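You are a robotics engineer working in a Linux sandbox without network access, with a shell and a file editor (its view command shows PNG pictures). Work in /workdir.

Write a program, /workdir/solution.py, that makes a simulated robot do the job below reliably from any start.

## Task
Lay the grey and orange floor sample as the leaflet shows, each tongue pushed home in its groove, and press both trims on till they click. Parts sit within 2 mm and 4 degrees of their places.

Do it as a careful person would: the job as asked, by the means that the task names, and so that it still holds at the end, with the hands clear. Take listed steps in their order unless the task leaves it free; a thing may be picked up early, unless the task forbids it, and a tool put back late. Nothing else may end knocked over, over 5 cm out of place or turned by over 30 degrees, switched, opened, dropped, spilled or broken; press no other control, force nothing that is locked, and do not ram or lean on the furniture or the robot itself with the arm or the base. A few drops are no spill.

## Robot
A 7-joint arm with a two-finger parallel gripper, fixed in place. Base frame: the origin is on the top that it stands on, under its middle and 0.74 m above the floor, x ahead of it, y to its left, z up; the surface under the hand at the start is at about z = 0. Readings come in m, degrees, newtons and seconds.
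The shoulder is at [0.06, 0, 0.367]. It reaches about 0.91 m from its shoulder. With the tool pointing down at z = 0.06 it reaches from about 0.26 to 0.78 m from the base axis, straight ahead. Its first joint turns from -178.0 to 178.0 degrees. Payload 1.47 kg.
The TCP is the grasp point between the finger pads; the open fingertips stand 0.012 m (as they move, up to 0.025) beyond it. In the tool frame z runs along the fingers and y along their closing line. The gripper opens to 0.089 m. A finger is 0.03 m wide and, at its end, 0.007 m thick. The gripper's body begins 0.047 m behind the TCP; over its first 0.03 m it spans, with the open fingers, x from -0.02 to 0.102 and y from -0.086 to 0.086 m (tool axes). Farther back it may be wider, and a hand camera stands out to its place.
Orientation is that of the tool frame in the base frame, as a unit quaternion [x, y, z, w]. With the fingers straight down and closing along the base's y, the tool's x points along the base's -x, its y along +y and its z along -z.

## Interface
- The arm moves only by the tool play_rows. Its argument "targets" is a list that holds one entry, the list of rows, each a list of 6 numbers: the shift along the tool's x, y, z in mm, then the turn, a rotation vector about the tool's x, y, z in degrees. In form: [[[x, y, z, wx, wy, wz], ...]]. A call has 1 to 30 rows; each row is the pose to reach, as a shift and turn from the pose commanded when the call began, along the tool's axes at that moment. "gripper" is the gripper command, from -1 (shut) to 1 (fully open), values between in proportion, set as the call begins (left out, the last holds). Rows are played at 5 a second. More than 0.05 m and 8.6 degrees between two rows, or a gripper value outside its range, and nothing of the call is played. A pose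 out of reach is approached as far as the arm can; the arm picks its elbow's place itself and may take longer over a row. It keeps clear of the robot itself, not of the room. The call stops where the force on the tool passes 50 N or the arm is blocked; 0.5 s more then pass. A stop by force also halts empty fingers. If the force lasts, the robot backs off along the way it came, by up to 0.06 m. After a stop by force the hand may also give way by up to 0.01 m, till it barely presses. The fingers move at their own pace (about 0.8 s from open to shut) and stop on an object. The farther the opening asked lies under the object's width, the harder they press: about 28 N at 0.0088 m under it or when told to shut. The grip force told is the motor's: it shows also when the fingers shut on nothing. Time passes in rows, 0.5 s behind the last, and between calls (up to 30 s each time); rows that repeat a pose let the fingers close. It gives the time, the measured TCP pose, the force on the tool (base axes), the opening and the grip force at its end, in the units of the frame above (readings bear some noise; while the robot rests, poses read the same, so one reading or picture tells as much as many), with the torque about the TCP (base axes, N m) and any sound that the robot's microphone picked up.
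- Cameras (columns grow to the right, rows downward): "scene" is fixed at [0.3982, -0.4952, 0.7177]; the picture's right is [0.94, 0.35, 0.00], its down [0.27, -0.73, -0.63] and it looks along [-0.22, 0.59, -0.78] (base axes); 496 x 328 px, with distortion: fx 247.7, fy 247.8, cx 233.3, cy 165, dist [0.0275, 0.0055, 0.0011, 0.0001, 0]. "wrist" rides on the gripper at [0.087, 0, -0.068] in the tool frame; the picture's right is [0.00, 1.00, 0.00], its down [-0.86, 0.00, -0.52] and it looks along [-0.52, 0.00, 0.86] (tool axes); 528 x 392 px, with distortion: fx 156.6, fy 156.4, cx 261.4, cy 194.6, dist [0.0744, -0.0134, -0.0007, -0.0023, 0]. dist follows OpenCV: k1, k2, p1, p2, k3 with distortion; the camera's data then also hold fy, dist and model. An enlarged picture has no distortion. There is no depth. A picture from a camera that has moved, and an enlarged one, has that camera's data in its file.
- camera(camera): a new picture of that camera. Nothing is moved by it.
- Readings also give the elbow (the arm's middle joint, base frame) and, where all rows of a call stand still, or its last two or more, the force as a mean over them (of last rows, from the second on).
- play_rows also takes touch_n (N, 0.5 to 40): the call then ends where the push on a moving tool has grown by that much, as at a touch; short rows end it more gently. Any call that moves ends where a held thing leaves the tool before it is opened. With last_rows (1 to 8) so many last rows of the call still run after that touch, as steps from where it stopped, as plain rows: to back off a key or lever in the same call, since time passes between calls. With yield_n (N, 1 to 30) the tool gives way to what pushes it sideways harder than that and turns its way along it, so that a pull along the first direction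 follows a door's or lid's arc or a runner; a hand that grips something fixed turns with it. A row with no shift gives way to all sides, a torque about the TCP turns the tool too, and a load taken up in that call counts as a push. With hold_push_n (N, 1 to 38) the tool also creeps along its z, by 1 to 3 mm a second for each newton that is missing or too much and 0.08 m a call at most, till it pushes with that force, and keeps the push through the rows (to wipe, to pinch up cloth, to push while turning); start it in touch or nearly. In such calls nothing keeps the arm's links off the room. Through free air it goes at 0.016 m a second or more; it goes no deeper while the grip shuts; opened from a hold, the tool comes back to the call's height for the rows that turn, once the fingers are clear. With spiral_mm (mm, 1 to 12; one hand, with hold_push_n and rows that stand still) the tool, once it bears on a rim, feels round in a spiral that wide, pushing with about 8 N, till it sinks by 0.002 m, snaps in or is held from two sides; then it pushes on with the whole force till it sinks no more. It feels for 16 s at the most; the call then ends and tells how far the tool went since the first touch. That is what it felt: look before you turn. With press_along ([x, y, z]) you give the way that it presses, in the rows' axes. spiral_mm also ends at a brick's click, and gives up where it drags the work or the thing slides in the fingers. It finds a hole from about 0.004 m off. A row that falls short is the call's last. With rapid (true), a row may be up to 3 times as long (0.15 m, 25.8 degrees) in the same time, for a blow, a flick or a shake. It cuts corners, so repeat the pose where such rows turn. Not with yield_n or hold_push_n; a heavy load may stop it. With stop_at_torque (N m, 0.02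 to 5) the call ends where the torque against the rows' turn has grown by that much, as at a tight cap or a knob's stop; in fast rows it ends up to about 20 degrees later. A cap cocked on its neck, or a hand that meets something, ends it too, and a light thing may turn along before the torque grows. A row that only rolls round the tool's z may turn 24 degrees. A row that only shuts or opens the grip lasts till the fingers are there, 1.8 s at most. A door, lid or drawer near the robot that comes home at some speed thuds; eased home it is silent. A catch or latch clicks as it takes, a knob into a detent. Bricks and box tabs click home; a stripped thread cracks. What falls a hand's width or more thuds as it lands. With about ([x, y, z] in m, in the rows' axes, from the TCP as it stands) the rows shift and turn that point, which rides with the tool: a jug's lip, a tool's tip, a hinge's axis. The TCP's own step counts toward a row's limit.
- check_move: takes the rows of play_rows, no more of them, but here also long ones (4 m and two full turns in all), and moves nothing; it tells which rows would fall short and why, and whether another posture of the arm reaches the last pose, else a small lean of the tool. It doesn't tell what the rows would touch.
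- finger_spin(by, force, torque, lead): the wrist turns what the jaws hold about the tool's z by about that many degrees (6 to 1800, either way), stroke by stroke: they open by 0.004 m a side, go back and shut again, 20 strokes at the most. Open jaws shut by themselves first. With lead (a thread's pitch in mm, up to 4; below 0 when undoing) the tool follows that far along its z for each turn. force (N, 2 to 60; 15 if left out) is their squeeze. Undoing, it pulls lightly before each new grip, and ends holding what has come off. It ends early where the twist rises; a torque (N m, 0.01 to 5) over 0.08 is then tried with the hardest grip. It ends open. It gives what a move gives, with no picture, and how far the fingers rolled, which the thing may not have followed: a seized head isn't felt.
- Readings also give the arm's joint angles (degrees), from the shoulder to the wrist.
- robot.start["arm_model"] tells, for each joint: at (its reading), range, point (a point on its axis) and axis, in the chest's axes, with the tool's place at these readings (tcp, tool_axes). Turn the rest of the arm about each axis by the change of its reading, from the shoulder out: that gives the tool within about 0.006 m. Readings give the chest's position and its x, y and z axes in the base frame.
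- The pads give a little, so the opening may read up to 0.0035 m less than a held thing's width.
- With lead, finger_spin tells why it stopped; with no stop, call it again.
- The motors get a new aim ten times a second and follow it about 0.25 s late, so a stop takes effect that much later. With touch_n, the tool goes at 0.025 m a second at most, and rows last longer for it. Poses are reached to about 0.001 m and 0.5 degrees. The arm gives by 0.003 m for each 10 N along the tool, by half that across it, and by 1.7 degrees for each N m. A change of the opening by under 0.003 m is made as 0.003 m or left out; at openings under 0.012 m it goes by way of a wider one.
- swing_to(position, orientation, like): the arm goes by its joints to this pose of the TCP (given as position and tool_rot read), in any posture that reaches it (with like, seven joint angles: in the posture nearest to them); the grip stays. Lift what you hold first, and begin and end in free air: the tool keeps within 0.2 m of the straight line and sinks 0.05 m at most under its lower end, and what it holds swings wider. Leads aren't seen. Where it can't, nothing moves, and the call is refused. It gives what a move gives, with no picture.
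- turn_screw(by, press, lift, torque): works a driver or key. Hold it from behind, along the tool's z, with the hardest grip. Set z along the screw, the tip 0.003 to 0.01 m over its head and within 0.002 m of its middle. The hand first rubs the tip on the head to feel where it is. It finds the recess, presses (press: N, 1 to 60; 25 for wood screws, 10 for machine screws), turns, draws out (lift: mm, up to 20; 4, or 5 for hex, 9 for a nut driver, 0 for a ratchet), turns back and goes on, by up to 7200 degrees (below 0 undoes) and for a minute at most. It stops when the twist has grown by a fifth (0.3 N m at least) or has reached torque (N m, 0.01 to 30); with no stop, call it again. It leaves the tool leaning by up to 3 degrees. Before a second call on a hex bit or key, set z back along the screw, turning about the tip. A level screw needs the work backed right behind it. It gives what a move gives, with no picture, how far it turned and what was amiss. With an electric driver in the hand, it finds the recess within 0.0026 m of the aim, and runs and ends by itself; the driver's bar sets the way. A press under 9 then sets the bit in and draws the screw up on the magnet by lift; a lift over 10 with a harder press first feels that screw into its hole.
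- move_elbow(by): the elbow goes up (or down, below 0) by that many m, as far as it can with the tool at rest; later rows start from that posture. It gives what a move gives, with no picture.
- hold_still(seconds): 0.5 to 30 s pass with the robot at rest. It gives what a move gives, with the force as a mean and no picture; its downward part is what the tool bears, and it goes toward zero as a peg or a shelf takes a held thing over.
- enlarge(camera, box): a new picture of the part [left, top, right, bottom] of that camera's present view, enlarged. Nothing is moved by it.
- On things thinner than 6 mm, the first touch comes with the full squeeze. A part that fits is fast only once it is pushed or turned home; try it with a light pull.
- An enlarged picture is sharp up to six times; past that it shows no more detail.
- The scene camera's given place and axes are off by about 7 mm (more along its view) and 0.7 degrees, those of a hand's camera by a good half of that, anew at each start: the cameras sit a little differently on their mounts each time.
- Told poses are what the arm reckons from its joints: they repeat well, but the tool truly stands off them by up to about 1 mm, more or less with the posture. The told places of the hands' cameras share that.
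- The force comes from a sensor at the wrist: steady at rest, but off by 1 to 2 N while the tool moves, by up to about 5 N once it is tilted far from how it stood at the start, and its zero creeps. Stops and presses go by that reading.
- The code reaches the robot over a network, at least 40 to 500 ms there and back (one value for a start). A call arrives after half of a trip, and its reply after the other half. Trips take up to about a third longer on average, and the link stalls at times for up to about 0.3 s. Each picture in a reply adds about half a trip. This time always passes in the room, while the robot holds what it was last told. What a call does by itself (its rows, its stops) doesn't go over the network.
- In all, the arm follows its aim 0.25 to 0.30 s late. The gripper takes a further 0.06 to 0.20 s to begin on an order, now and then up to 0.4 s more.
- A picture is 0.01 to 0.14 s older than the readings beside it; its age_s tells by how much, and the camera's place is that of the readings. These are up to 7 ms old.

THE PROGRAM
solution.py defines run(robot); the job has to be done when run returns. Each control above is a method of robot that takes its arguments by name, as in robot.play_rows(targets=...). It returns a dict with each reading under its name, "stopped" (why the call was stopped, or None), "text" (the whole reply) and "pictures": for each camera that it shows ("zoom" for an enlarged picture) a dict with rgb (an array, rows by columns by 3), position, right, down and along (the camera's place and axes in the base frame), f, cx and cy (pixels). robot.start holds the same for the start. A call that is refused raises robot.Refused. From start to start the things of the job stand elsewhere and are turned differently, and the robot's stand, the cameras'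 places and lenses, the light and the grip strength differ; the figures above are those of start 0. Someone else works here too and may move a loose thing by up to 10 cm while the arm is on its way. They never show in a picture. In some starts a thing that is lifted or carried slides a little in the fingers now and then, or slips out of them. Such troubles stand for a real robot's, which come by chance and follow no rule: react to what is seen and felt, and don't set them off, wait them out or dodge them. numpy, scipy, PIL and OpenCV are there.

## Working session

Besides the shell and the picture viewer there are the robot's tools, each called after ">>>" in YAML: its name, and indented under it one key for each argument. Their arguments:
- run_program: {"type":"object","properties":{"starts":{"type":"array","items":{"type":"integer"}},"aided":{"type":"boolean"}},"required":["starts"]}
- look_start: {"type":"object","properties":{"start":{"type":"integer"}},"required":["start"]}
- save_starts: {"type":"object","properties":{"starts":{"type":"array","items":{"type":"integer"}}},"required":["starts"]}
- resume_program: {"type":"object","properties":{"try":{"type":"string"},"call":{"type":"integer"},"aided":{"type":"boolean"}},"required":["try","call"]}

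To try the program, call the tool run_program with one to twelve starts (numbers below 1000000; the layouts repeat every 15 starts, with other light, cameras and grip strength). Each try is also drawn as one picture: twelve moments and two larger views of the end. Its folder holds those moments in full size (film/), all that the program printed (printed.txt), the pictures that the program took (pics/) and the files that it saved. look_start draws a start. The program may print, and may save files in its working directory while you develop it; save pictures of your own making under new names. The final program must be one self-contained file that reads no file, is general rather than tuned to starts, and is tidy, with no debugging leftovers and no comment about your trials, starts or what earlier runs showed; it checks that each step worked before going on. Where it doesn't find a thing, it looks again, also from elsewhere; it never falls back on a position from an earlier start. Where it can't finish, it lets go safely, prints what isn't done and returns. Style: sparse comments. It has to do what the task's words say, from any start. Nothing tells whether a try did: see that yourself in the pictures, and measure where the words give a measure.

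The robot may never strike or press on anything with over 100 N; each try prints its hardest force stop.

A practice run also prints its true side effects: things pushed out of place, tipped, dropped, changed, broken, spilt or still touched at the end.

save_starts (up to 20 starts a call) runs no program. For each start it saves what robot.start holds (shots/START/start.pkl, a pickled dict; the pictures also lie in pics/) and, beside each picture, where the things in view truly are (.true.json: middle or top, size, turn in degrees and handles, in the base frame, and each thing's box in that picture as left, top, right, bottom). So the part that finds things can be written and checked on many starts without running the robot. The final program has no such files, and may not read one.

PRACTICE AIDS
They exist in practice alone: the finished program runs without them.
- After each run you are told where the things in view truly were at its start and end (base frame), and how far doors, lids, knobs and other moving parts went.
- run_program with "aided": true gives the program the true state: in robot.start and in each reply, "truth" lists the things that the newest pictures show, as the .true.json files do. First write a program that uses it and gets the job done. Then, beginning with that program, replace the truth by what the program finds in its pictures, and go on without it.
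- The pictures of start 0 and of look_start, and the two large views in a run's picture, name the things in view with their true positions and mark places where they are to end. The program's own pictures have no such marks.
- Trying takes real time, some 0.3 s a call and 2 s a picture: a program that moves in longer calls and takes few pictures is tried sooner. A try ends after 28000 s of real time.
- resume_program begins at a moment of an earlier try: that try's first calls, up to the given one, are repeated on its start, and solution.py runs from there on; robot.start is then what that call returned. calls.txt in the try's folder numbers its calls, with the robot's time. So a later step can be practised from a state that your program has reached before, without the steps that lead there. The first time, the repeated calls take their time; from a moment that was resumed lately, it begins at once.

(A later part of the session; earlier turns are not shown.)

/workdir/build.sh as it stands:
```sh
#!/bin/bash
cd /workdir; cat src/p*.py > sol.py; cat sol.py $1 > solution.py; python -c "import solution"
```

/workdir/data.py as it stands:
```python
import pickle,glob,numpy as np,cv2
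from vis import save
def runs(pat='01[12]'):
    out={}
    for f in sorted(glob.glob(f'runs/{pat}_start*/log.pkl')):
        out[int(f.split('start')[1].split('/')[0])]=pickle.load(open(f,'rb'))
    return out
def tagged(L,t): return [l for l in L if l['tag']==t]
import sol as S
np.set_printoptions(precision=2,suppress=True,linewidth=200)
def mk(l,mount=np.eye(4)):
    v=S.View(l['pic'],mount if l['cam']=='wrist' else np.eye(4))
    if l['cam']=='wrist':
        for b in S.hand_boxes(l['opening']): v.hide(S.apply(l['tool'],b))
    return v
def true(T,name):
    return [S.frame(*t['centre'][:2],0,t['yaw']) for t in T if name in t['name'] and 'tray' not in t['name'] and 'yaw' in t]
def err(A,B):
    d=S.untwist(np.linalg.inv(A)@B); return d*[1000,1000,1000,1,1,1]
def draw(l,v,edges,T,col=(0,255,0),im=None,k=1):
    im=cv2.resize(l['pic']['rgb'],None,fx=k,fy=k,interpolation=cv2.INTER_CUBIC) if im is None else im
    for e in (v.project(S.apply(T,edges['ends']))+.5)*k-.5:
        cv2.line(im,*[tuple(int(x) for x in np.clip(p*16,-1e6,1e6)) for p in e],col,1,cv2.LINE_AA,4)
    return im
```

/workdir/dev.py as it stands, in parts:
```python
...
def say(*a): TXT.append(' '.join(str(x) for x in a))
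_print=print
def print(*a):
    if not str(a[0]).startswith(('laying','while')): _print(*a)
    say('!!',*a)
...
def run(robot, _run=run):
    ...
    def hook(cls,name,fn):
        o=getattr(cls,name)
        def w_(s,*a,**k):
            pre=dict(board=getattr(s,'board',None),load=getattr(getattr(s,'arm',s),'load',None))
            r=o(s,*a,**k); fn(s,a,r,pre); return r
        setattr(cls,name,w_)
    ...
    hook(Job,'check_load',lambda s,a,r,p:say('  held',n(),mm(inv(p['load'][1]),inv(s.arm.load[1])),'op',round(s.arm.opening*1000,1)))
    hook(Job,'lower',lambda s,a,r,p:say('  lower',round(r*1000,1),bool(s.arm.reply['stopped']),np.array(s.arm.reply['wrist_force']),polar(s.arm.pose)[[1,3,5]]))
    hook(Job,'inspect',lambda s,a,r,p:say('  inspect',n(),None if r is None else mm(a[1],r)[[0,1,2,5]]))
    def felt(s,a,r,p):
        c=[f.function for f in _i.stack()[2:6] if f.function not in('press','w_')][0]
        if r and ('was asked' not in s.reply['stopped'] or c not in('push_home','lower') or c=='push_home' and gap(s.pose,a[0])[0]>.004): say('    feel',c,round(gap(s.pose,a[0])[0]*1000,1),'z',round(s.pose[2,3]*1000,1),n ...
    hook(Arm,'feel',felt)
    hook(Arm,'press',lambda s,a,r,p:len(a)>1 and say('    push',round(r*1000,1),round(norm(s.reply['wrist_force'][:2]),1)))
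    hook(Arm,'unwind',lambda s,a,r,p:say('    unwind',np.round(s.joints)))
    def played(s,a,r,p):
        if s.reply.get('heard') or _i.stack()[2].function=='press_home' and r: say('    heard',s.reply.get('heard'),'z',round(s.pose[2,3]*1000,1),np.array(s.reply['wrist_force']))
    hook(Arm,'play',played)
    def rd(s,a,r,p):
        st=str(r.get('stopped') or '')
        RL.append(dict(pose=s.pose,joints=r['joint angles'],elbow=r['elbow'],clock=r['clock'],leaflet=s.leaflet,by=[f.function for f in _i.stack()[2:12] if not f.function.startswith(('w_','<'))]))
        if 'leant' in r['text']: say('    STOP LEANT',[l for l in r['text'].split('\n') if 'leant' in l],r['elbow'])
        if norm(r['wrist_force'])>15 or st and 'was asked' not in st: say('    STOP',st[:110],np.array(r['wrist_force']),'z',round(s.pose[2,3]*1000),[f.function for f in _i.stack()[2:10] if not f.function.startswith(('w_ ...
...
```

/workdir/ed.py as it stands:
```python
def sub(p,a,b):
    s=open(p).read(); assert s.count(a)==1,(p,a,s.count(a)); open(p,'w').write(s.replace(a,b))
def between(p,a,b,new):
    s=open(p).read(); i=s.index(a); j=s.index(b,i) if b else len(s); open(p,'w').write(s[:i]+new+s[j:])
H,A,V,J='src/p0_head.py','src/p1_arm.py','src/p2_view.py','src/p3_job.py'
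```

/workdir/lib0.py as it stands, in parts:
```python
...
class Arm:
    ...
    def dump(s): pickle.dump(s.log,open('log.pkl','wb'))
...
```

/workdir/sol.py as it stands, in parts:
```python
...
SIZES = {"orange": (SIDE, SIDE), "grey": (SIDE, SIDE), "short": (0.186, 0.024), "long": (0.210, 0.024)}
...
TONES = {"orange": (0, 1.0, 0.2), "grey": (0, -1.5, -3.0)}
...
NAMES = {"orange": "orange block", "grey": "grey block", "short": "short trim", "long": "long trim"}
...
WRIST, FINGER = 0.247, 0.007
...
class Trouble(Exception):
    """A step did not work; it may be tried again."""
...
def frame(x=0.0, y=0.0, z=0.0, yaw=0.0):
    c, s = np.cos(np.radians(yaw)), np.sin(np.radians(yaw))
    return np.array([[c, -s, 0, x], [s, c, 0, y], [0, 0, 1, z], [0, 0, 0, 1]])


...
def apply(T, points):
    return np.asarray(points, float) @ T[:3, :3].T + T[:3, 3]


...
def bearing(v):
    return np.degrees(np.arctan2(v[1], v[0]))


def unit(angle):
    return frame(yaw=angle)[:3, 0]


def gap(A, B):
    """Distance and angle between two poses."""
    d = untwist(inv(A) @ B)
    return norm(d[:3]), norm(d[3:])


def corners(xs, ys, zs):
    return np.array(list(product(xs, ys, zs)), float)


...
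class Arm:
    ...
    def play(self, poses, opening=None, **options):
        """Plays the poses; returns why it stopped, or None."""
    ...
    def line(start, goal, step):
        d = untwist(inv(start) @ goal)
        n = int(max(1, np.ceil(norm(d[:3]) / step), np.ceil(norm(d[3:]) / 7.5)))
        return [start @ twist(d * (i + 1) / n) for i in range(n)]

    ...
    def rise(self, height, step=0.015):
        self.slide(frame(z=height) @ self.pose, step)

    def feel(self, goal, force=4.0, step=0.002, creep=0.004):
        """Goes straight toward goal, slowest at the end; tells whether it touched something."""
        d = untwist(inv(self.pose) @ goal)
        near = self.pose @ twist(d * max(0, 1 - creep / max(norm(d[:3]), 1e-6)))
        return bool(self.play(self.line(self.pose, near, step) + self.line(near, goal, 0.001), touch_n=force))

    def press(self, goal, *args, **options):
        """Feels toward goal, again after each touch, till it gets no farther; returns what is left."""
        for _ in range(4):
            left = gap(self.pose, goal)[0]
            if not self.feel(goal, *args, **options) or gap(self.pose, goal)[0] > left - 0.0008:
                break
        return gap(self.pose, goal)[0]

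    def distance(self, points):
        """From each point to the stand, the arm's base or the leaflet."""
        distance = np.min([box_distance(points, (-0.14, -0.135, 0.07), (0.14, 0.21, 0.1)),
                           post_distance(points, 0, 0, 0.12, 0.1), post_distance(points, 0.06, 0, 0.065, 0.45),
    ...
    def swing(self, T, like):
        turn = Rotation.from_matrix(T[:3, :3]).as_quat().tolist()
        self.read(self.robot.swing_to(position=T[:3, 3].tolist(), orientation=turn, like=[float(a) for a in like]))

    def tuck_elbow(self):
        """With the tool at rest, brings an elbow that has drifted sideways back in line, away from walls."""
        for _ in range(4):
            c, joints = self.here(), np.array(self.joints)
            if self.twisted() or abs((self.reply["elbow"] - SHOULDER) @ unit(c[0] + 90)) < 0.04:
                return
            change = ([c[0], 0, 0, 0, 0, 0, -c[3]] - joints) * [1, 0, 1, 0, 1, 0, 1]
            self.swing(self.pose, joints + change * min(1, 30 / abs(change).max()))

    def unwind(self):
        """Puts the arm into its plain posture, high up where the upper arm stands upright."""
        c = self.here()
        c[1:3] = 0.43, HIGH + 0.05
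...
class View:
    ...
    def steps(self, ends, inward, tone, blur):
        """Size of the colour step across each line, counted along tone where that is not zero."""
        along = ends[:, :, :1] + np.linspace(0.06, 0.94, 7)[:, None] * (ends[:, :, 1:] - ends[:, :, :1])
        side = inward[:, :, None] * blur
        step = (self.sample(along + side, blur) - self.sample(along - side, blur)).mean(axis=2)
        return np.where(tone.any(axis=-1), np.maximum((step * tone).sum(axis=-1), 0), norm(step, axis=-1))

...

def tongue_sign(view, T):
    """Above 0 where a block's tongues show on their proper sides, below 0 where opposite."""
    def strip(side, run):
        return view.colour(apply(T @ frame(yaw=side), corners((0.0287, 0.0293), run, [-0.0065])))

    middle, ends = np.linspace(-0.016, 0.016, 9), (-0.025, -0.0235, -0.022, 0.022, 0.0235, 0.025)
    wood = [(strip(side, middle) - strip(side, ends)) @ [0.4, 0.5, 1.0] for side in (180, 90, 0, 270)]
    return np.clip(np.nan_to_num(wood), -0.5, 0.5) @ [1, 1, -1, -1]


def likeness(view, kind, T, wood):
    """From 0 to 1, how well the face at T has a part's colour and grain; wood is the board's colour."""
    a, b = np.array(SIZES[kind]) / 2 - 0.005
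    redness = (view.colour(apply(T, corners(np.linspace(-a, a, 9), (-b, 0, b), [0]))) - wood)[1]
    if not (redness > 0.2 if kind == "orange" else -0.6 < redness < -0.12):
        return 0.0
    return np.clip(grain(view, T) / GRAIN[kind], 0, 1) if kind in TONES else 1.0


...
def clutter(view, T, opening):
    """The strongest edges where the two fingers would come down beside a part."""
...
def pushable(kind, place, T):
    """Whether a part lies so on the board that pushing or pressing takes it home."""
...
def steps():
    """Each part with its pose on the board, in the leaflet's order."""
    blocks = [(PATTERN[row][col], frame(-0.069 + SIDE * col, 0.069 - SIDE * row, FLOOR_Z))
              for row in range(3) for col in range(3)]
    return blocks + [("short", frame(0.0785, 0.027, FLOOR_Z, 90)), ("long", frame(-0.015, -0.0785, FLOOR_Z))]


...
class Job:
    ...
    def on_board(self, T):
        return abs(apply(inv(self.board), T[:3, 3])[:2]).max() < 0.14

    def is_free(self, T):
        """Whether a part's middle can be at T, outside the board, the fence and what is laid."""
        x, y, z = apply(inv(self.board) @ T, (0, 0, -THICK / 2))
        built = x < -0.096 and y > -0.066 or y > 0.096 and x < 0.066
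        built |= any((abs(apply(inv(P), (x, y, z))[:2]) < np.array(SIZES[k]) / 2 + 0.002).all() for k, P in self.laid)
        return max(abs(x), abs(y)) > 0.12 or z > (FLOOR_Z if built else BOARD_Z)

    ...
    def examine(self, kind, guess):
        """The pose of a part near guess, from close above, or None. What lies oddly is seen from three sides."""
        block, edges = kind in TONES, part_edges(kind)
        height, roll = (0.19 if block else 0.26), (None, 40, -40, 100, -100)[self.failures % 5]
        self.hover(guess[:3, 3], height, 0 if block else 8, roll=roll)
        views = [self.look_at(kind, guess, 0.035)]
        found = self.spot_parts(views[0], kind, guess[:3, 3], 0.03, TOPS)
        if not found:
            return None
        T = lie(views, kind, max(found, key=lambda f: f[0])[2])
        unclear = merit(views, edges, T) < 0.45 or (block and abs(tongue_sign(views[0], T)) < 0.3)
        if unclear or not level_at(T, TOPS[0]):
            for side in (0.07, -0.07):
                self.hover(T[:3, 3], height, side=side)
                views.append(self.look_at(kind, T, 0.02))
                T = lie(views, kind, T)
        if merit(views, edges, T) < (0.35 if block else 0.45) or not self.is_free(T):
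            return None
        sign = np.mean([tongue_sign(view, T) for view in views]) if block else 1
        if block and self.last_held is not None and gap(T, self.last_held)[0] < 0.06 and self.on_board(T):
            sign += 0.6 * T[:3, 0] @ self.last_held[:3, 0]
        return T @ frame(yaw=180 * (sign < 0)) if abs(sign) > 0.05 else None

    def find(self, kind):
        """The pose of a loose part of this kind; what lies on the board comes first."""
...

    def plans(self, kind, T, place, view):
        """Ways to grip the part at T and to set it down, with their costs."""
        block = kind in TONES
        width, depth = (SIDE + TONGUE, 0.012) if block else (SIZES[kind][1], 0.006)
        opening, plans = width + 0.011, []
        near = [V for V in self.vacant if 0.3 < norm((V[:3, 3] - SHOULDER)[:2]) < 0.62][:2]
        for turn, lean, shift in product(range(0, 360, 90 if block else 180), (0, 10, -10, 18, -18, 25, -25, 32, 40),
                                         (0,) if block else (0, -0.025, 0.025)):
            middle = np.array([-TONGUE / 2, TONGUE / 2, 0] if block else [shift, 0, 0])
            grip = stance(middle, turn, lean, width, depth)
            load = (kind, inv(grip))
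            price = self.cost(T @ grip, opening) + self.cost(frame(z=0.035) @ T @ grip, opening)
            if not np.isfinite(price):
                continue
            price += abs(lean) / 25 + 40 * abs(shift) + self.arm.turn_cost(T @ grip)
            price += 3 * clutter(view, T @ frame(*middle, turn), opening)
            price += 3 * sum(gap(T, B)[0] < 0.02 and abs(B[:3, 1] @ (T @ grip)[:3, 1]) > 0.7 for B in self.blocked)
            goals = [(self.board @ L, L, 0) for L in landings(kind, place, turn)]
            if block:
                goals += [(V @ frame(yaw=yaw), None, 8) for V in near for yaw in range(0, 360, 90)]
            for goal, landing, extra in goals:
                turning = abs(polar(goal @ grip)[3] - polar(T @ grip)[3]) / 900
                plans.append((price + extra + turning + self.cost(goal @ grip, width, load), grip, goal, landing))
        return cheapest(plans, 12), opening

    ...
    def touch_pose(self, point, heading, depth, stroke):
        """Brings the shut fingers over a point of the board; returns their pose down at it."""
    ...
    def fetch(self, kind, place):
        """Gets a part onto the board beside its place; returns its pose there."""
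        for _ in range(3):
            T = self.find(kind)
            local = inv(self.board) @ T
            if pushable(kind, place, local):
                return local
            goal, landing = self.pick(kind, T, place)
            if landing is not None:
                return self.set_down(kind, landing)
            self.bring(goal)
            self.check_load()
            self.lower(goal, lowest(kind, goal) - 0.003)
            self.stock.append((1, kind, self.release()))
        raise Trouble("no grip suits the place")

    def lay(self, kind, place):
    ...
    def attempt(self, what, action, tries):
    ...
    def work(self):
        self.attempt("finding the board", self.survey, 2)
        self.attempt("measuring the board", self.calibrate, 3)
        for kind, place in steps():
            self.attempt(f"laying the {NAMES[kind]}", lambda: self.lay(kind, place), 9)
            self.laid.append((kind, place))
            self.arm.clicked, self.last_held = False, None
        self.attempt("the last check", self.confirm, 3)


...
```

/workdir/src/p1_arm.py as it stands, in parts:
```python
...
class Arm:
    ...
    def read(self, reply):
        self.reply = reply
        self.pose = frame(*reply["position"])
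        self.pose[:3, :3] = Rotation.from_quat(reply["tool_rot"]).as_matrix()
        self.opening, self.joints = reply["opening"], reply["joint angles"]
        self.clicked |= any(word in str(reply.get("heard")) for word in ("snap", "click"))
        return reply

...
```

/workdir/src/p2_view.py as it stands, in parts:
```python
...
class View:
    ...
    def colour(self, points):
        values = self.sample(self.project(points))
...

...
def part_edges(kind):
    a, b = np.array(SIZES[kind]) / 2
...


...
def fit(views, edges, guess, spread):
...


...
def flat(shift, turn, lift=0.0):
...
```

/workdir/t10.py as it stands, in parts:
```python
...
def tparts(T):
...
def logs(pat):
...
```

View /workdir/v/a.png

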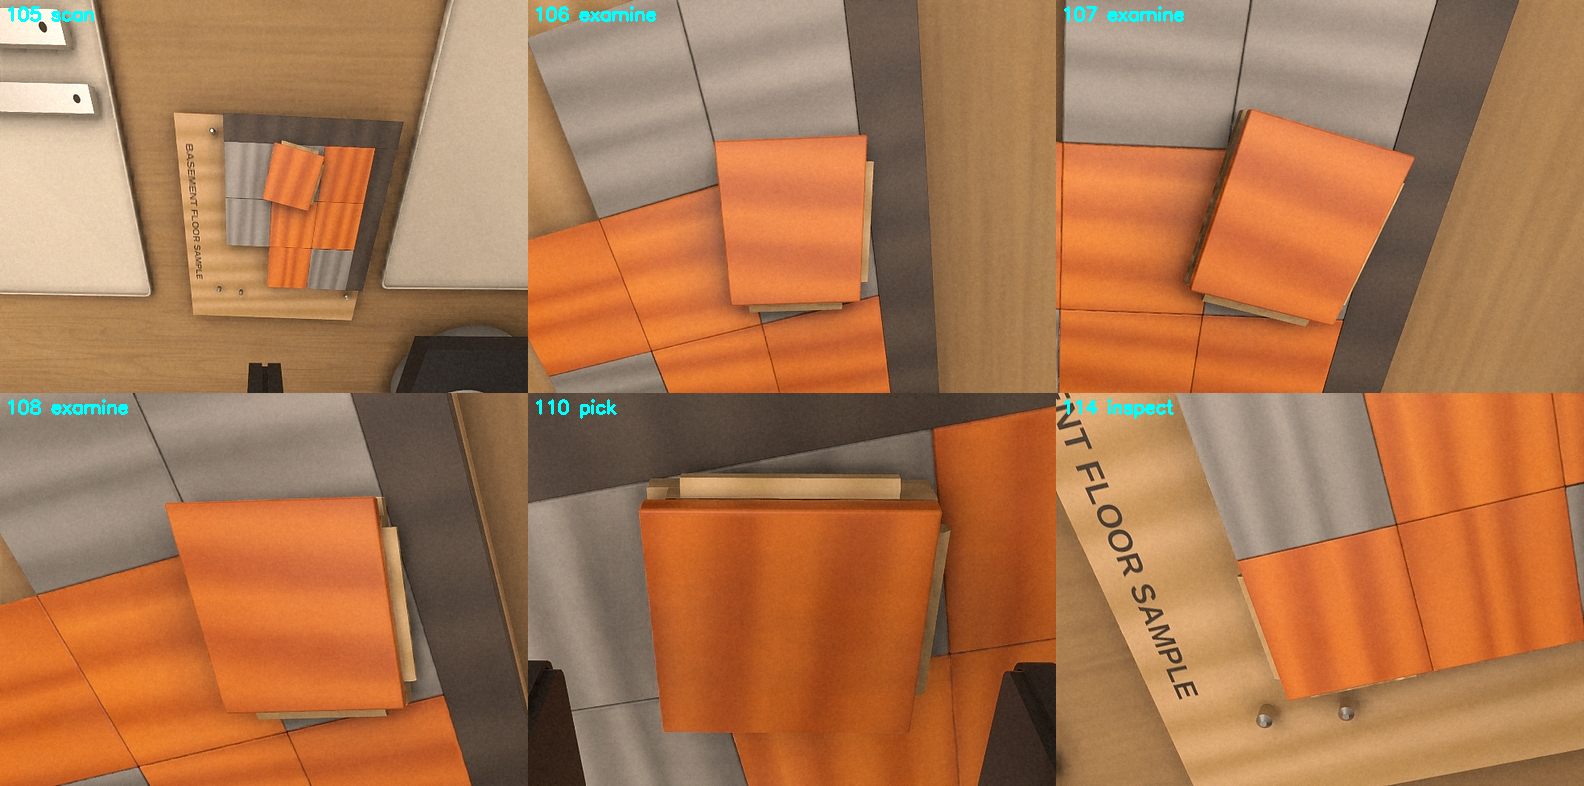

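```bash
cd /workdir && cat > t36.py <<'E'
from t10 import *
D=[]
for name,L in logs('02[0-6]*'):
    for i,l in enumerate(L):
        if l['tag']!='examine' or l.get('wood') is None or not l['truth']: continue
        c=l['pts'].mean(0)
        if np.ptp(l['pts'],axis=0).max()>.19: continue
        P=[(k,Q,t) for k,Q,t in tparts(l['truth']) if k in S.TONES and np.linalg.norm((Q[:3,3]-c)[:2])<.012 and t<3 and abs(Q[2,3]-c[2]-.007)<.009]
        if not P: continue
        k,Q,t=P[0]; v=mk(l,l['mount'])
        T=S.fit([v],S.part_edges(k),Q,S.flat(.0015,1))
        def strip(side,run,r=(0.0287,0.0293)): return v.colour(S.apply(T@S.frame(yaw=side),S.corners(r,run,[-0.0065])))
        middle,ends=np.linspace(-0.016,0.016,9),(-0.025,-0.0235,-0.022,0.022,0.0235,0.025)
        F=np.array([[strip(s,middle),strip(s,ends),strip(s,middle,(.032,.033)),strip(s,ends[:3]),strip(s,ends[3:])] for s in (180,90,0,270)])
        onb=abs(S.apply(np.linalg.inv(l['board']),Q[:3,3])[:2]).max()<.125
        D.append((name,i,k,round(Q[2,3]*1000),onb,F,l['wood']))
pickle.dump(D,open('v/tong.pkl','wb')); print(len(D))
E
python t36.py; cat > t37.py <<'E'
import pickle,numpy as np,collections
np.set_printoptions(precision=2,suppress=True,linewidth=200)
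D=pickle.load(open('v/tong.pkl','rb'))
cls=lambda d:'top' if d[3]>42 else 'board' if d[3]>28 else 'tray' if d[3]>16 else 'table'
print(collections.Counter(map(cls,D)))
for c in('tray','table','board','top'):
    X=[d for d in D if cls(d)==c]
    print(c,'tongue-wood',np.nanpercentile([d[5][s,0]-d[6] for d in X for s in(0,1)],[10,50,90],axis=0).T.ravel(),'\n   groove-wood',np.nanpercentile([d[5][s,0]-d[6] for d in X for s in(2,3)],[10,50,90],axis=0).T.ravel())
def old(F,w): return np.clip(np.nan_to_num((F[:,0]-F[:,1])@[.4,.5,1]),-.5,.5)@[1,1,-1,-1]
def mk(a,b,off=(0,0,0)):
    def f(F,w):
        d=np.linalg.norm((F-w-off)*[a,1,1],axis=-1)
        return np.clip(np.nan_to_num(d[:,1]-d[:,0]+b*(F[:,0,0]-F[:,1,0])),-.5,.5)@[1,1,-1,-1]
    return f
for n,f in [('old',old)]+[((a,b,o),mk(a,b,o)) for a in(0,.3) for b in(0,.2,.4) for o in((0,0,0),(0,-.1,0))]:
    print(n,*[(c,np.percentile([f(d[5],d[6]) for d in D if cls(d)==c],[0,10,50])) for c in('tray','table','board','top')])
E
python t37.py
```

```text
448
Counter({'tray': 341, 'board': 79, 'top': 27, 'table': 1})
tray tongue-wood [-0.3   0.03  0.3  -0.11 -0.07  0.01 -0.1  -0.06 -0.02] 
   groove-wood [-0.58 -0.23  0.02 -0.26 -0.22 -0.15 -0.28 -0.26 -0.22]
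table tongue-wood [-0.46 -0.34 -0.22  0.04  0.04  0.04  0.    0.01  0.02] 
   groove-wood [-0.64 -0.56 -0.49  0.08  0.08  0.09  0.    0.01  0.01]
board tongue-wood [-0.71 -0.31  0.04 -0.25 -0.12  0.41 -0.3  -0.22  0.08] 
   groove-wood [-0.62 -0.27 -0.02 -0.22 -0.    0.45 -0.29 -0.06  0.16]
top tongue-wood [-0.06  0.15  0.29 -0.22 -0.09 -0.05 -0.26 -0.08 -0.03] 
   groove-wood [-0.79 -0.4  -0.   -0.27 -0.05  0.46 -0.32 -0.1   0.08]
old ('tray', array([0.12, 0.63, 0.69])) ('table', array([0.37, 0.37, 0.37])) ('board', array([-0.09, -0.04,  0.05])) ('top', array([-0.7 , -0.05,  0.4 ]))
(0, 0, (0, 0, 0)) ('tray', array([-0.12,  0.4 ,  0.49])) ('table', array([0.27, 0.27, 0.27])) ('board', array([-0.08, -0.04,  0.  ])) ('top', array([-0.02,  0.18,  0.32]))
(0, 0, (0, -0.1, 0)) ('tray', array([-0.07,  0.25,  0.4 ])) ('table', array([0.27, 0.27, 0.27])) ('board', array([-0.08, -0.03,  0.01])) ('top', array([0.11, 0.23, 0.36]))
(0, 0.2, (0, 0, 0)) ('tray', array([0.07, 0.5 , 0.56])) ('table', array([0.56, 0.56, 0.56])) ('board', array([-0.06, -0.04,  0.02])) ('top', array([0.13, 0.34, 0.54]))
(0, 0.2, (0, -0.1, 0)) ('tray', array([-0.03,  0.32,  0.49])) ('table', array([0.56, 0.56, 0.56])) ('board', array([-0.1 , -0.04,  0.02])) ('top', array([0.26, 0.41, 0.58]))
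(0, 0.4, (0, 0, 0)) ('tray', array([0.03, 0.57, 0.63])) ('table', array([0.86, 0.86, 0.86])) ('board', array([-0.13, -0.05,  0.03])) ('top', array([0.27, 0.46, 0.72]))
(0, 0.4, (0, -0.1, 0)) ('tray', array([-0.07,  0.39,  0.55])) ('table', array([0.85, 0.85, 0.85])) ('board', array([-0.17, -0.05,  0.04])) ('top', array([0.39, 0.53, 0.81]))
(0.3, 0, (0, 0, 0)) ('tray', array([0.07, 0.37, 0.48])) ('table', array([0.51, 0.51, 0.51])) ('board', array([-0.12, -0.04,  0.01])) ('top', array([0.18, 0.2 , 0.38]))
(0.3, 0, (0, -0.1, 0)) ('tray', array([-0.02,  0.26,  0.39])) ('table', array([0.49, 0.49, 0.49])) ('board', array([-0.12, -0.04,  0.01])) ('top', array([0.24, 0.26, 0.4 ]))
(0.3, 0.2, (0, 0, 0)) ('tray', array([0.04, 0.46, 0.55])) ('table', array([0.8, 0.8, 0.8])) ('board', array([-0.18, -0.05,  0.03])) ('top', array([0.3 , 0.35, 0.6 ]))
(0.3, 0.2, (0, -0.1, 0)) ('tray', array([-0.05,  0.34,  0.48])) ('table', array([0.78, 0.78, 0.78])) ('board', array([-0.18, -0.04,  0.03])) ('top', array([0.3 , 0.42, 0.64]))
(0.3, 0.4, (0, 0, 0)) ('tray', array([0.01, 0.53, 0.63])) ('table', array([1.06, 1.06, 1.06])) ('board', array([-0.25, -0.05,  0.03])) ('top', array([0.39, 0.52, 0.77]))
(0.3, 0.4, (0, -0.1, 0)) ('tray', array([-0.08,  0.4 ,  0.55])) ('table', array([1.04, 1.04, 1.04])) ('board', array([-0.26, -0.05,  0.04])) ('top', array([0.36, 0.55, 0.83]))
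```

```bash
cd /workdir && sed -i "s/D.append((name,i,k,round(Q\[2,3\]\*1000),onb,F,l\['wood'\]))/loc=np.linalg.inv(l['board'])@Q; seated=min(np.linalg.norm((loc-P)[:2,3]) for _,P in S.steps())<.004\n        if not seated: D.append((name,i,k,round(Q[2,3]*1000),onb,F,l['wood'],loc[:2,3]*1000,round(S.bearing(loc[:,0]))))/" t36.py && python t36.py && python - <<'E'
exec(open('t37.py').read().split("for n,f in")[0])
for d in D:
    if cls(d)=='board' or cls(d)=='tray' and mk(0,.3)(d[5],d[6])<.35: print(d[0],d[1],d[2],d[3],d[7],d[8],np.array([old(d[5],d[6]),mk(0,.3)(d[5],d[6]),mk(0,.6)(d[5],d[6])]),(d[5][:,0]-d[5][:,1])[:,0])
E
```

```text
399
Counter({'tray': 341, 'board': 30, 'top': 27, 'table': 1})
tray tongue-wood [-0.3   0.03  0.3  -0.11 -0.07  0.01 -0.1  -0.06 -0.02] 
   groove-wood [-0.58 -0.23  0.02 -0.26 -0.22 -0.15 -0.28 -0.26 -0.22]
table tongue-wood [-0.46 -0.34 -0.22  0.04  0.04  0.04  0.    0.01  0.02] 
   groove-wood [-0.64 -0.56 -0.49  0.08  0.08  0.09  0.    0.01  0.01]
board tongue-wood [-0.72 -0.27  0.07 -0.25 -0.08 -0.02 -0.29 -0.09 -0.04] 
   groove-wood [-0.65 -0.21 -0.03 -0.22 -0.    0.04 -0.28 -0.06  0.01]
top tongue-wood [-0.06  0.15  0.29 -0.22 -0.09 -0.05 -0.26 -0.08 -0.03] 
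   groove-wood [-0.79 -0.4  -0.   -0.27 -0.05  0.46 -0.32 -0.1   0.08]
021_start11 78 orange 18 [240.83  47.97] -97 [0.25 0.05 0.  ] [-0.04 -0.24 -0.02 -0.08]
021_start11 214 orange 26 [174.62  79.32] 38 [0.12 0.29 0.44] [ 0.    0.82 -0.07  0.19]
021_start14 33 grey 34 [-17.48 -71.44] -23 [0.16 0.15 0.32] [ 0.25  0.2  -0.09 -0.04]
021_start14 34 grey 34 [-17.48 -71.44] -23 [-0.    0.04  0.07] [-0.04  0.2   0.12 -0.06]
021_start14 35 grey 34 [-17.48 -71.44] -23 [0.04 0.08 0.24] [ 0.5   0.03  0.04 -0.05]
021_start14 39 grey 34 [ 17.91 -10.11] -13 [0.25 0.22 0.4 ] [ 0.21  0.14 -0.18 -0.08]
021_start14 40 grey 34 [ 17.91 -10.11] -13 [0.05 0.06 0.12] [-0.02  0.01 -0.13 -0.09]
021_start14 41 grey 34 [ 17.91 -10.11] -13 [0.27 0.25 0.5 ] [ 0.59  0.27  0.06 -0.01]
021_start2 61 orange 34 [11.35  0.1 ] -1 [0.37 0.32 0.63] [ 0.38  0.45 -0.11 -0.08]
021_start2 62 orange 34 [11.35  0.1 ] -1 [0.17 0.26 0.44] [ 0.45  0.   -0.12 -0.05]
021_start2 63 orange 34 [11.35  0.1 ] -1 [0.38 0.37 0.72] [ 0.34  0.66 -0.18  0.  ]
021_start8 110 grey 18 [-195.17  -57.57] 8 [0.38 0.34 0.4 ] [ 0.05  0.14 -0.08  0.06]
022_start44 84 grey 34 [-63.28 -41.22] 0 [0.32 0.24 0.39] [ 0.14  0.25 -0.04 -0.06]
022_start44 85 grey 34 [-63.28 -41.22] 0 [0.01 0.03 0.03] [-0.07  0.04  0.05 -0.06]
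022_start44 86 grey 34 [-63.28 -41.22] 0 [0.36 0.27 0.49] [ 0.27  0.4  -0.05 -0.  ]
022_start44 96 grey 34 [-64.45 -40.92] 0 [0.36 0.27 0.49] [ 0.33  0.32 -0.02 -0.06]
022_start44 97 grey 34 [-64.45 -40.92] 0 [0.22 0.13 0.3 ] [ 0.03  0.58  0.09 -0.06]
022_start44 98 grey 34 [-64.45 -40.92] 0 [0.23 0.17 0.33] [ 0.22  0.3  -0.   -0.02]
022_start44 108 grey 34 [-64.28 -38.75] 0 [0.21 0.15 0.34] [ 0.44  0.08 -0.05 -0.06]
022_start44 109 grey 34 [-64.28 -38.75] 0 [0.09 0.04 0.08] [-0.    0.03 -0.03 -0.06]
022_start44 110 grey 34 [-64.28 -38.75] 0 [-0.02 -0.02 -0.03] [-0.05 -0.01  0.   -0.  ]
022_start44 132 grey 34 [-64.77 -39.47] 0 [0.36 0.26 0.53] [ 0.55  0.28 -0.   -0.07]
022_start44 133 grey 34 [-64.77 -39.47] 0 [0.27 0.19 0.34] [ 0.46  0.01  0.03 -0.07]
022_start44 134 grey 34 [-64.77 -39.47] 0 [0.13 0.1  0.18] [-0.02  0.27  0.   -0.02]
022_start44 144 grey 34 [-63.72 -38.48] 1 [0.17 0.1  0.24] [ 0.35  0.08  0.03 -0.05]
022_start44 145 grey 34 [-63.72 -38.48] 1 [0.25 0.19 0.34] [ 0.54  0.01  0.1  -0.06]
022_start44 146 grey 34 [-63.72 -38.48] 1 [0.18 0.13 0.25] [ 0.35  0.02  0.   -0.02]
022_start44 156 grey 34 [-64.27 -40.73] 0 [0.3  0.22 0.42] [ 0.28  0.32  0.01 -0.08]
022_start44 157 grey 34 [-64.27 -40.73] 0 [0.17 0.09 0.21] [ 0.41 -0.01  0.04 -0.02]
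022_start44 158 grey 34 [-64.27 -40.73] 0 [0.12 0.1  0.22] [ 0.19  0.24  0.02 -0.02]
026_start14 86 grey 34 [ -65.75 -108.2 ] 24 [0.27 0.19 0.36] [ 0.37  0.12 -0.07 -0.01]
026_start14 87 grey 34 [ -65.75 -108.2 ] 24 [0.24 0.22 0.47] [ 0.42 -0.   -0.1  -0.3 ]
026_start14 88 grey 34 [ -65.75 -108.2 ] 24 [0.33 0.28 0.6 ] [ 0.34  0.64 -0.05 -0.02]
```

```bash
cd /workdir && cat exp1.py | head -40; python - <<'E'
import pickle
L=pickle.load(open('runs/026_start60/log.pkl','rb'))
calls=[l.split() for l in open('runs/026_start60/calls.txt')]
en=[c[0] for c in calls if c[-1]=='enlarge']
print(len(en),len(L),en[88],L[88]['tag'])
E
```

```text
def run(robot):
    np.set_printoptions(precision=2,suppress=True,linewidth=200)
    j=Job(robot); j.survey(); j.calibrate(); arm=j.arm; j.overview()
    for d in (0.0,0.006,0.007,0.0075,0.008,0.009,0.010,0.011,0.012,0.014):
        start,_=j.touch_pose(np.array([-0.096+d,0.0,FLOOR_Z]),90,0.012,np.zeros(3))
        f0=np.array(robot.hold_still(seconds=.5)['wrist_force'])
        t=arm.play(arm.line(arm.pose,start,0.0005),touch_n=2)
        f=np.array(robot.hold_still(seconds=.5)['wrist_force'])-f0
        p=apply(inv(j.board),arm.pose[:3,3])
        print(d*1000,bool(t),'depth',round((FLOOR_Z-p[2]+0.0242)*1000,1),'x',round((p[0]+.096)*1000,1),j.board[:3,:3].T@f,polar(arm.pose)[5].round())
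        arm.slide(frame(z=0.067-arm.pose[2,3])@arm.pose,.005)
136 136 622 scan
```

```bash
cd /workdir && python - <<'E'
from ed import *
between(V,"def tongue_sign(view, T):","def likeness(",'''def tongue_sign(view, T, wood):
    """Above 0 where a block's wooden tongues show on their proper sides, below 0 where opposite."""
    def woodiness(side, run):
        colour = view.colour(apply(T @ frame(yaw=side), corners((0.0287, 0.0293), run, [-0.0065]))) - wood
        return 0.4 * colour[0] - norm(colour[1:])

    middle, ends = np.linspace(-0.016, 0.016, 9), (-0.025, -0.0235, -0.022, 0.022, 0.0235, 0.025)
    shown = [woodiness(side, middle) - woodiness(side, ends) for side in (180, 90, 0, 270)]
    return np.clip(np.nan_to_num(shown), -0.5, 0.5) @ [1, 1, -1, -1]


''')
sub(J,"abs(tongue_sign(views[0], T)) < 0.3)","abs(tongue_sign(views[0], T, self.wood)) < 0.3)")
sub(J,"[tongue_sign(view, T) for view in views]","[tongue_sign(view, T, self.wood) for view in views]")
sub(J,"gap(T, self.last_held)[0] < 0.06 and self.on_board(T)","gap(T, self.last_held)[0] < 0.08 and self.on_board(T)")
sub(A,'''            self.swing(self.pose, joints + change * min(1, 30 / abs(change).max()))
''','''            try:
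                self.swing(self.pose, joints + change * min(1, 30 / abs(change).max()))
            except self.robot.Refused:
                return
''')
sub(J,'''    def plans(self, kind, T, place, view):''','''    def crowded_sides(self, kind, T):
        """The sides, as turns, where a finger would meet the board, the fence or what is laid."""
        reach = SIZES[kind][1] / 2 + 2 * FINGER
        return [side for side in (0, 90, 180, 270) if (kind in TONES or side % 180) and
                not all(self.is_free(T @ frame(yaw=side) @ frame(reach, y)) for y in (-0.015, 0.015))]

    def way_out(self, kind, T):
        """The heading into the open for a part that leaves the fingers no room, else None."""
        sides = self.crowded_sides(kind, T)
        way = -sum((unit(side) for side in sides), np.zeros(3))
        hemmed_in = len({side % 180 for side in sides}) == (2 if kind in TONES else 1)
        return bearing(T[:3, :3] @ way) if hemmed_in and norm(way) > 0.5 else None

    def drag(self, kind, T, heading):
        """Draws the part at T toward heading, with the shut fingers resting on it."""
        arm, turn = self.arm, heading - bearing(self.board[:, 0])
        point = apply(inv(self.board), T[:3, 3]) + 0.003 * unit(turn)
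        start, _ = self.touch_pose(point, turn + 90, 0, 0.03 * unit(turn))
        self.leads.append(T[:3, 3])
        if not arm.feel(frame(z=-0.004) @ start, creep=0.008):
            raise Trouble("the part is no longer where it was")
        arm.play(arm.line(arm.pose, frame(*(0.03 * unit(heading))) @ arm.pose, 0.003), hold_push_n=6)
        arm.rise(0.03)

    def plans(self, kind, T, place, view):''')
sub(J,'''        opening, plans = width + 0.011, []
''','''        opening, crowded, plans = width + 0.011, self.crowded_sides(kind, T), []
''')
sub(J,'''            price += 3 * clutter(view, T @ frame(*middle, turn), opening)
''','''            price += 3 * clutter(view, T @ frame(*middle, turn), opening)
            price += 10 * any((side - turn) % 180 for side in crowded)
''')
sub(J,'''        for _ in range(3):
            T = self.find(kind)
            local = inv(self.board) @ T
            if pushable(kind, place, local):
                return local
''','''        for _ in range(4):
            T = self.find(kind)
            local, heading = inv(self.board) @ T, self.way_out(kind, T)
            if pushable(kind, place, local):
                return local
            if heading is not None:
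                self.drag(kind, T, heading)
                continue
''')
sub(J,"def drag(self, kind, T, heading):","def drag(self, T, heading):")
sub(J,"self.drag(kind, T, heading)","self.drag(T, heading)")
sub('dev.py',"    hook(Arm,'unwind'","    hook(Job,'drag',lambda s,a,r,p:say('  DRAG',round(a[1])))\n    hook(Arm,'unwind'")
E
cat > mkres.py <<'E'
# build a solution.py that resumes the job at picture i of a run; prints the call number
import sys,pickle,numpy as np,subprocess
run,i=sys.argv[1],int(sys.argv[2]); n=int(sys.argv[3]) if len(sys.argv)>3 else 11
L=pickle.load(open(f'runs/{run}/log.pkl','rb')); l=L[i]
en=[c.split()[0] for c in open(f'runs/{run}/calls.txt') if c.split()[-1]=='enlarge']
eye=np.linalg.inv(L[1]['tool'])
subprocess.run(['./build.sh','dev.py'])
import sol as S
A=lambda x:'np.array(%r)'%np.array(x).tolist()
s=open('solution.py').read()
s+=f'''
def _work(self):
    self.board,self.mount,self.wood,self.arm.leaflet={A(l['board'])},{A(l['mount'])},{A(l['wood'])},{A(l['leaflet'])}
    self.laid=steps()[:{len(l['laid'])}]; self.leads=[{A(l['pts'].mean(0))}]
    for kind, place in steps()[len(self.laid):{n}]:
        self.attempt(f"laying the {{NAMES[kind]}}", lambda: self.lay(kind, place), 5)
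        self.laid.append((kind, place))
        self.arm.clicked, self.last_held = False, None
Job.work=_work
_r=run
def run(robot):
    st=robot.start
    st['pictures']={{c:robot.camera(camera=c)['pictures'][c] for c in('scene','wrist')}}
    _r(robot); _print('\\n'.join(t for t in TXT if 'nofollow' not in t))
'''
open('solution.py','w').write(s); print('call',int(en[i])-1)
E
python mkres.py 026_start60 88 10
```

```text
call 621
```

>>> resume_program:
  try: "026_start60"
  call: 621
  aided: true

```text
start 60: the program ran to its end; ended at 1336 s after 170 calls; force stops 0; side effects: none; picture: runs/030_start60/film.png
truly, at the start (base frame, m): sample board middle [0.398, 0.088, 0.017], turned 48.0 degrees; orange floor block middle [0.241, -0.097, 0.011], turned -135.0 degrees; orange floor block middle [0.168, -0.165, 0.011], turned -45.0 degrees; grey floor block middle [0.651, 0.314, 0.011], turned -135.0 degrees; grey floor block middle [0.58, 0.243, 0.011], turned -135.0 degrees; orange floor block middle [0.304, -0.165, 0.011], turned 135.0 degrees; orange floor block middle [0.299, -0.33, 0.011], turned 23.0 degrees; grey floor block middle [0.714, 0.25, 0.011], turned -45.0 degrees; grey floor block middle [0.646, 0.177, 0.011], turned -135.0 degrees; orange floor block middle [0.37, -0.231, 0.011], turned 135.0 degrees; long edge trim middle [0.728, 0.163, 0.011], turned -135.0 degrees; short edge trim middle [0.765, 0.126, 0.011], turned -45.0 degrees; trim tray middle [0.679, 0.212, 0.006], turned -135.0 degrees; floor sample leaflet middle [0.669, -0.183, 0.133], turned -135.0 degrees
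truly, at the end (base frame, m): sample board middle [0.398, 0.088, 0.017], turned 48.0 degrees; orange floor block middle [0.334, 0.123, 0.027], turned 48.0 degrees; orange floor block middle [0.298, 0.083, 0.027], turned 48.0 degrees; grey floor block middle [0.338, 0.047, 0.027], turned 48.0 degrees; grey floor block middle [0.414, 0.051, 0.027], turned 48.0 degrees; orange floor block middle [0.374, 0.087, 0.027], turned 48.0 degrees; orange floor block middle [0.45, 0.091, 0.027], turned 48.0 degrees; grey floor block middle [0.37, 0.163, 0.027], turned 48.0 degrees; grey floor block middle [0.378, 0.011, 0.027], turned 48.0 degrees; orange floor block middle [0.41, 0.127, 0.027], turned 48.0 degrees; long edge trim middle [0.727, 0.16, 0.011], turned -137.0 degrees; short edge trim middle [0.524, 0.179, 0.007], turned -137.0 degrees; trim tray middle [0.68, 0.212, 0.006], turned -137.0 degrees; floor sample leaflet middle [0.669, -0.183, 0.133], turned -135.0 degrees
Stopped: laying the short trim failed 5 times. Not done: short trim, long trim.
cpu 62
  scan #0 ['s0.81']
9 examine #3 short (array([516.46, 173.07,  14.  ]), 133, 0.0)
    feel drag 4.2 z 38.4 [ 0.3 -0.1  0.8] 
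  DRAG 43
  scan #4 ['s0.77', 'l0.54']
9 examine #7 short (array([531.1 , 186.83,  14.  ]), 133, 0.0)
!! laying the short trim: the fingers did not shut on the part alone
  scan #10 ['s0.70', 'l0.54']
9 examine #13 short (array([529.62, 185.25,  14.  ]), 132, 0.0)
!! laying the short trim: the fingers did not shut on the part alone
  scan #16 ['s0.73', 'l0.54']
9 examine #19 short (array([528.43, 184.24,  14.  ]), 132, 0.0)
!! laying the short trim: the fingers did not shut on the part alone
    unwind [ 31.  -1. -14. 107.  -0.  73.   0.]
  scan #22 ['s0.73', 'l0.54']
9 examine #25 short (array([526.91, 182.84,  14.  ]), 132, 0.0)
!! laying the short trim: the fingers did not shut on the part alone
  scan #28 ['s0.76', 'l0.54']
9 examine #31 short (array([525.21, 181.21,  14.  ]), 132, 0.0)
!! laying the short trim: the fingers did not shut on the part alone
!! Stopped: laying the short trim failed 5 times. Not done: short trim, long trim.
```

```bash
cd /workdir && python - <<'E'
from ed import *
between(J,"    def crowded_sides(self, kind, T):","    def plans(self",'''    def crowding(self, kind, T, side):
        """Signs that a finger has no room on a side of the part: failed grips, or the board and what is on it."""
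        spots = [T @ frame(yaw=side) @ frame(SIZES[kind][1] / 2 + 2 * FINGER, y) for y in (-0.015, 0.015)]
        failed = sum(gap(T, B)[0] < 0.02 and abs(B[:3, 1] @ spots[0][:3, 0]) > 0.7 for B in self.blocked)
        return failed + 2 * (not all(map(self.is_free, spots)))

    def way_out(self, kind, T):
        """For a part that leaves the fingers no room, the stroke that draws it into the open; else None."""
        pairs = ((90, 270), (0, 180)) if kind in TONES else ((90, 270),)
        crowded = [[side for side in pair if self.crowding(kind, T, side) > 1] for pair in pairs]
        if not all(crowded):
            return None
        way = -sum(unit(bearing(T[:, 0]) + side) for sides in crowded for side in sides)
        if norm(way) > 0.5:
            return 0.018 * way
        lengthwise = unit(bearing(T[:, 0])) * SIZES[kind][0] / 2
        return lengthwise if lengthwise @ self.arm.leaflet[:3, 1] < 0 else -lengthwise

    def drag(self, T, stroke):
        """Draws the part at T along, with the shut fingers resting on it."""
        arm, local = self.arm, stroke @ self.board[:3, :3]
        self.leads.append(T[:3, 3])
        point = apply(inv(self.board), T[:3, 3]) + 0.003 * unit(bearing(local))
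        start, _ = self.touch_pose(point, bearing((inv(self.board) @ T)[:, 0]), 0, local)
        if not arm.feel(frame(z=-0.004) @ start, creep=0.008):
            raise Trouble("the part is no longer where it was")
        arm.play(arm.line(arm.pose, frame(*stroke) @ arm.pose, 0.005), hold_push_n=6)
        arm.rise(0.03)

''')
sub(J,"opening, crowded, plans = width + 0.011, self.crowded_sides(kind, T), []","opening, plans = width + 0.011, []")
sub(J,'''            price += 10 * any((side - turn) % 180 for side in crowded)
            price += 3 * sum(gap(T, B)[0] < 0.02 and abs(B[:3, 1] @ (T @ grip)[:3, 1]) > 0.7 for B in self.blocked)
''','''            price += 3 * max(self.crowding(kind, T, turn + side) for side in (90, 270))
''')
sub(J,"local, heading = inv(self.board) @ T, self.way_out(kind, T)","local, stroke = inv(self.board) @ T, self.way_out(kind, T)")
sub(J,'''            if heading is not None:
                self.drag(T, heading)''','''            if stroke is not None:
                self.drag(T, stroke)''')
sub('dev.py',"say('  DRAG',round(a[1]))","say('  DRAG',a[1]*1000)")
sub('mkres.py',"place), 5)","place), 9)")
E
python mkres.py 026_start60 88 10
```

```text
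call 621
```

>>> resume_program:
  try: "026_start60"
  call: 621
  aided: true

```text
start 60: the program ran to its end; ended at 1323 s after 172 calls; force stops 0; side effects: none; picture: runs/031_start60/film.png
truly, at the start (base frame, m): sample board middle [0.398, 0.088, 0.017], turned 48.0 degrees; orange floor block middle [0.241, -0.097, 0.011], turned -135.0 degrees; orange floor block middle [0.168, -0.165, 0.011], turned -45.0 degrees; grey floor block middle [0.651, 0.314, 0.011], turned -135.0 degrees; grey floor block middle [0.58, 0.243, 0.011], turned -135.0 degrees; orange floor block middle [0.304, -0.165, 0.011], turned 135.0 degrees; orange floor block middle [0.299, -0.33, 0.011], turned 23.0 degrees; grey floor block middle [0.714, 0.25, 0.011], turned -45.0 degrees; grey floor block middle [0.646, 0.177, 0.011], turned -135.0 degrees; orange floor block middle [0.37, -0.231, 0.011], turned 135.0 degrees; long edge trim middle [0.728, 0.163, 0.011], turned -135.0 degrees; short edge trim middle [0.765, 0.126, 0.011], turned -45.0 degrees; trim tray middle [0.679, 0.212, 0.006], turned -135.0 degrees; floor sample leaflet middle [0.669, -0.183, 0.133], turned -135.0 degrees
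truly, at the end (base frame, m): sample board middle [0.398, 0.088, 0.017], turned 48.0 degrees; orange floor block middle [0.334, 0.123, 0.027], turned 48.0 degrees; orange floor block middle [0.298, 0.083, 0.027], turned 48.0 degrees; grey floor block middle [0.338, 0.047, 0.027], turned 48.0 degrees; grey floor block middle [0.414, 0.051, 0.027], turned 48.0 degrees; orange floor block middle [0.374, 0.087, 0.027], turned 48.0 degrees; orange floor block middle [0.45, 0.091, 0.027], turned 48.0 degrees; grey floor block middle [0.37, 0.163, 0.027], turned 48.0 degrees; grey floor block middle [0.378, 0.011, 0.027], turned 48.0 degrees; orange floor block middle [0.41, 0.127, 0.027], turned 48.0 degrees; long edge trim middle [0.728, 0.165, 0.011], turned -136.0 degrees; short edge trim middle [0.431, 0.165, 0.027], turned -132.0 degrees; trim tray middle [0.68, 0.215, 0.006], turned -136.0 degrees; floor sample leaflet middle [0.669, -0.183, 0.133], turned -135.0 degrees; block tray middle [0.269, -0.198, 0.006], turned -135.0 degrees
The floor sample is laid and both trims have clicked on.
cpu 51
  scan #0 ['s0.81']
9 examine #3 short (array([516.55, 172.97,  14.  ]), 133, 0.0)
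    feel drag 4.1 z 38.3 [ 0.5 -0.1  0.8] 
  DRAG [13.17 12.27 -0.  ]
  scan #4 ['s0.74', 'l0.54']
9 examine #7 short (array([526.07, 181.49,  14.  ]), 134, 0.0)
!! laying the short trim: the fingers did not shut on the part alone
  scan #10 ['s0.72', 'l0.54']
9 examine #13 short (array([524.66, 180.03,  14.  ]), 134, 0.0)
!! laying the short trim: the fingers did not shut on the part alone
  scan #16 ['s0.73', 'l0.54']
9 examine #19 short (array([522.89, 178.14,  14.  ]), 135, 0.0)
    feel drag 4.1 z 38.3 [0.3 0.6 0.5] 
  DRAG [-65.48  66.04   0.  ]
  scan #20 ['s0.74', 'l0.54']
9 examine #23 short (array([461.31, 242.66,  14.  ]), 135, 0.0)
  pick #25 [ 26.29   0.48   0.08 -71.75   0.05  -9.97  -0.  ] op 24.0 shift [-0.04 -0.1  -0.55 -0.17] [ 36.  28.  -7. 125.  24.  32.  54.] 
  held #26 [-0.07 -0.05  0.05  0.06  0.14 -0.12] op 24.0
  board #27 True [ 0.3  -0.    0.05 -0.08] 0.54
  lower 32.4 True [0.4 0.1 1.1] [  0.43 -60.08 -10.21]
  held #28 [-0.14  0.18 -0.21  0.08  0.23 -0.02] op 24.0
  board #29 True [ 0.12 -0.    0.05 -0.05] 0.55
  lower 27.9 True [-0.6 -0.5  1.2] [  0.43 -60.43  -9.66]
  board #30 True [ 0.49 -0.09  0.03  0.13] 0.55
  inspect #31 [ 0.03 -0.77  0.   -0.36]
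    feel press_home 5.4 z 59.9 [0.4 0.5 0.4] 
    heard snap z 58.7 [0.5 0.1 0. ]
    feel press_home 3.7 z 58.3 [0.7 0.1 0.8] 
    heard None z 58.3 [-0.3 -0.4  1.7]
    feel press_home 3.9 z 58.5 [0.6 0.3 0.5] 
    heard None z 58.5 [ 0.  -0.2  1.5]
!! The floor sample is laid and both trims have clicked on.
```

```bash
cd /workdir && ./build.sh dev.py && grep -n "^LOG=" solution.py
```

```text
1334:LOG=[]; TXT=[]; DROP=0; DROPS=6; DSEED=1; RL=[]
```

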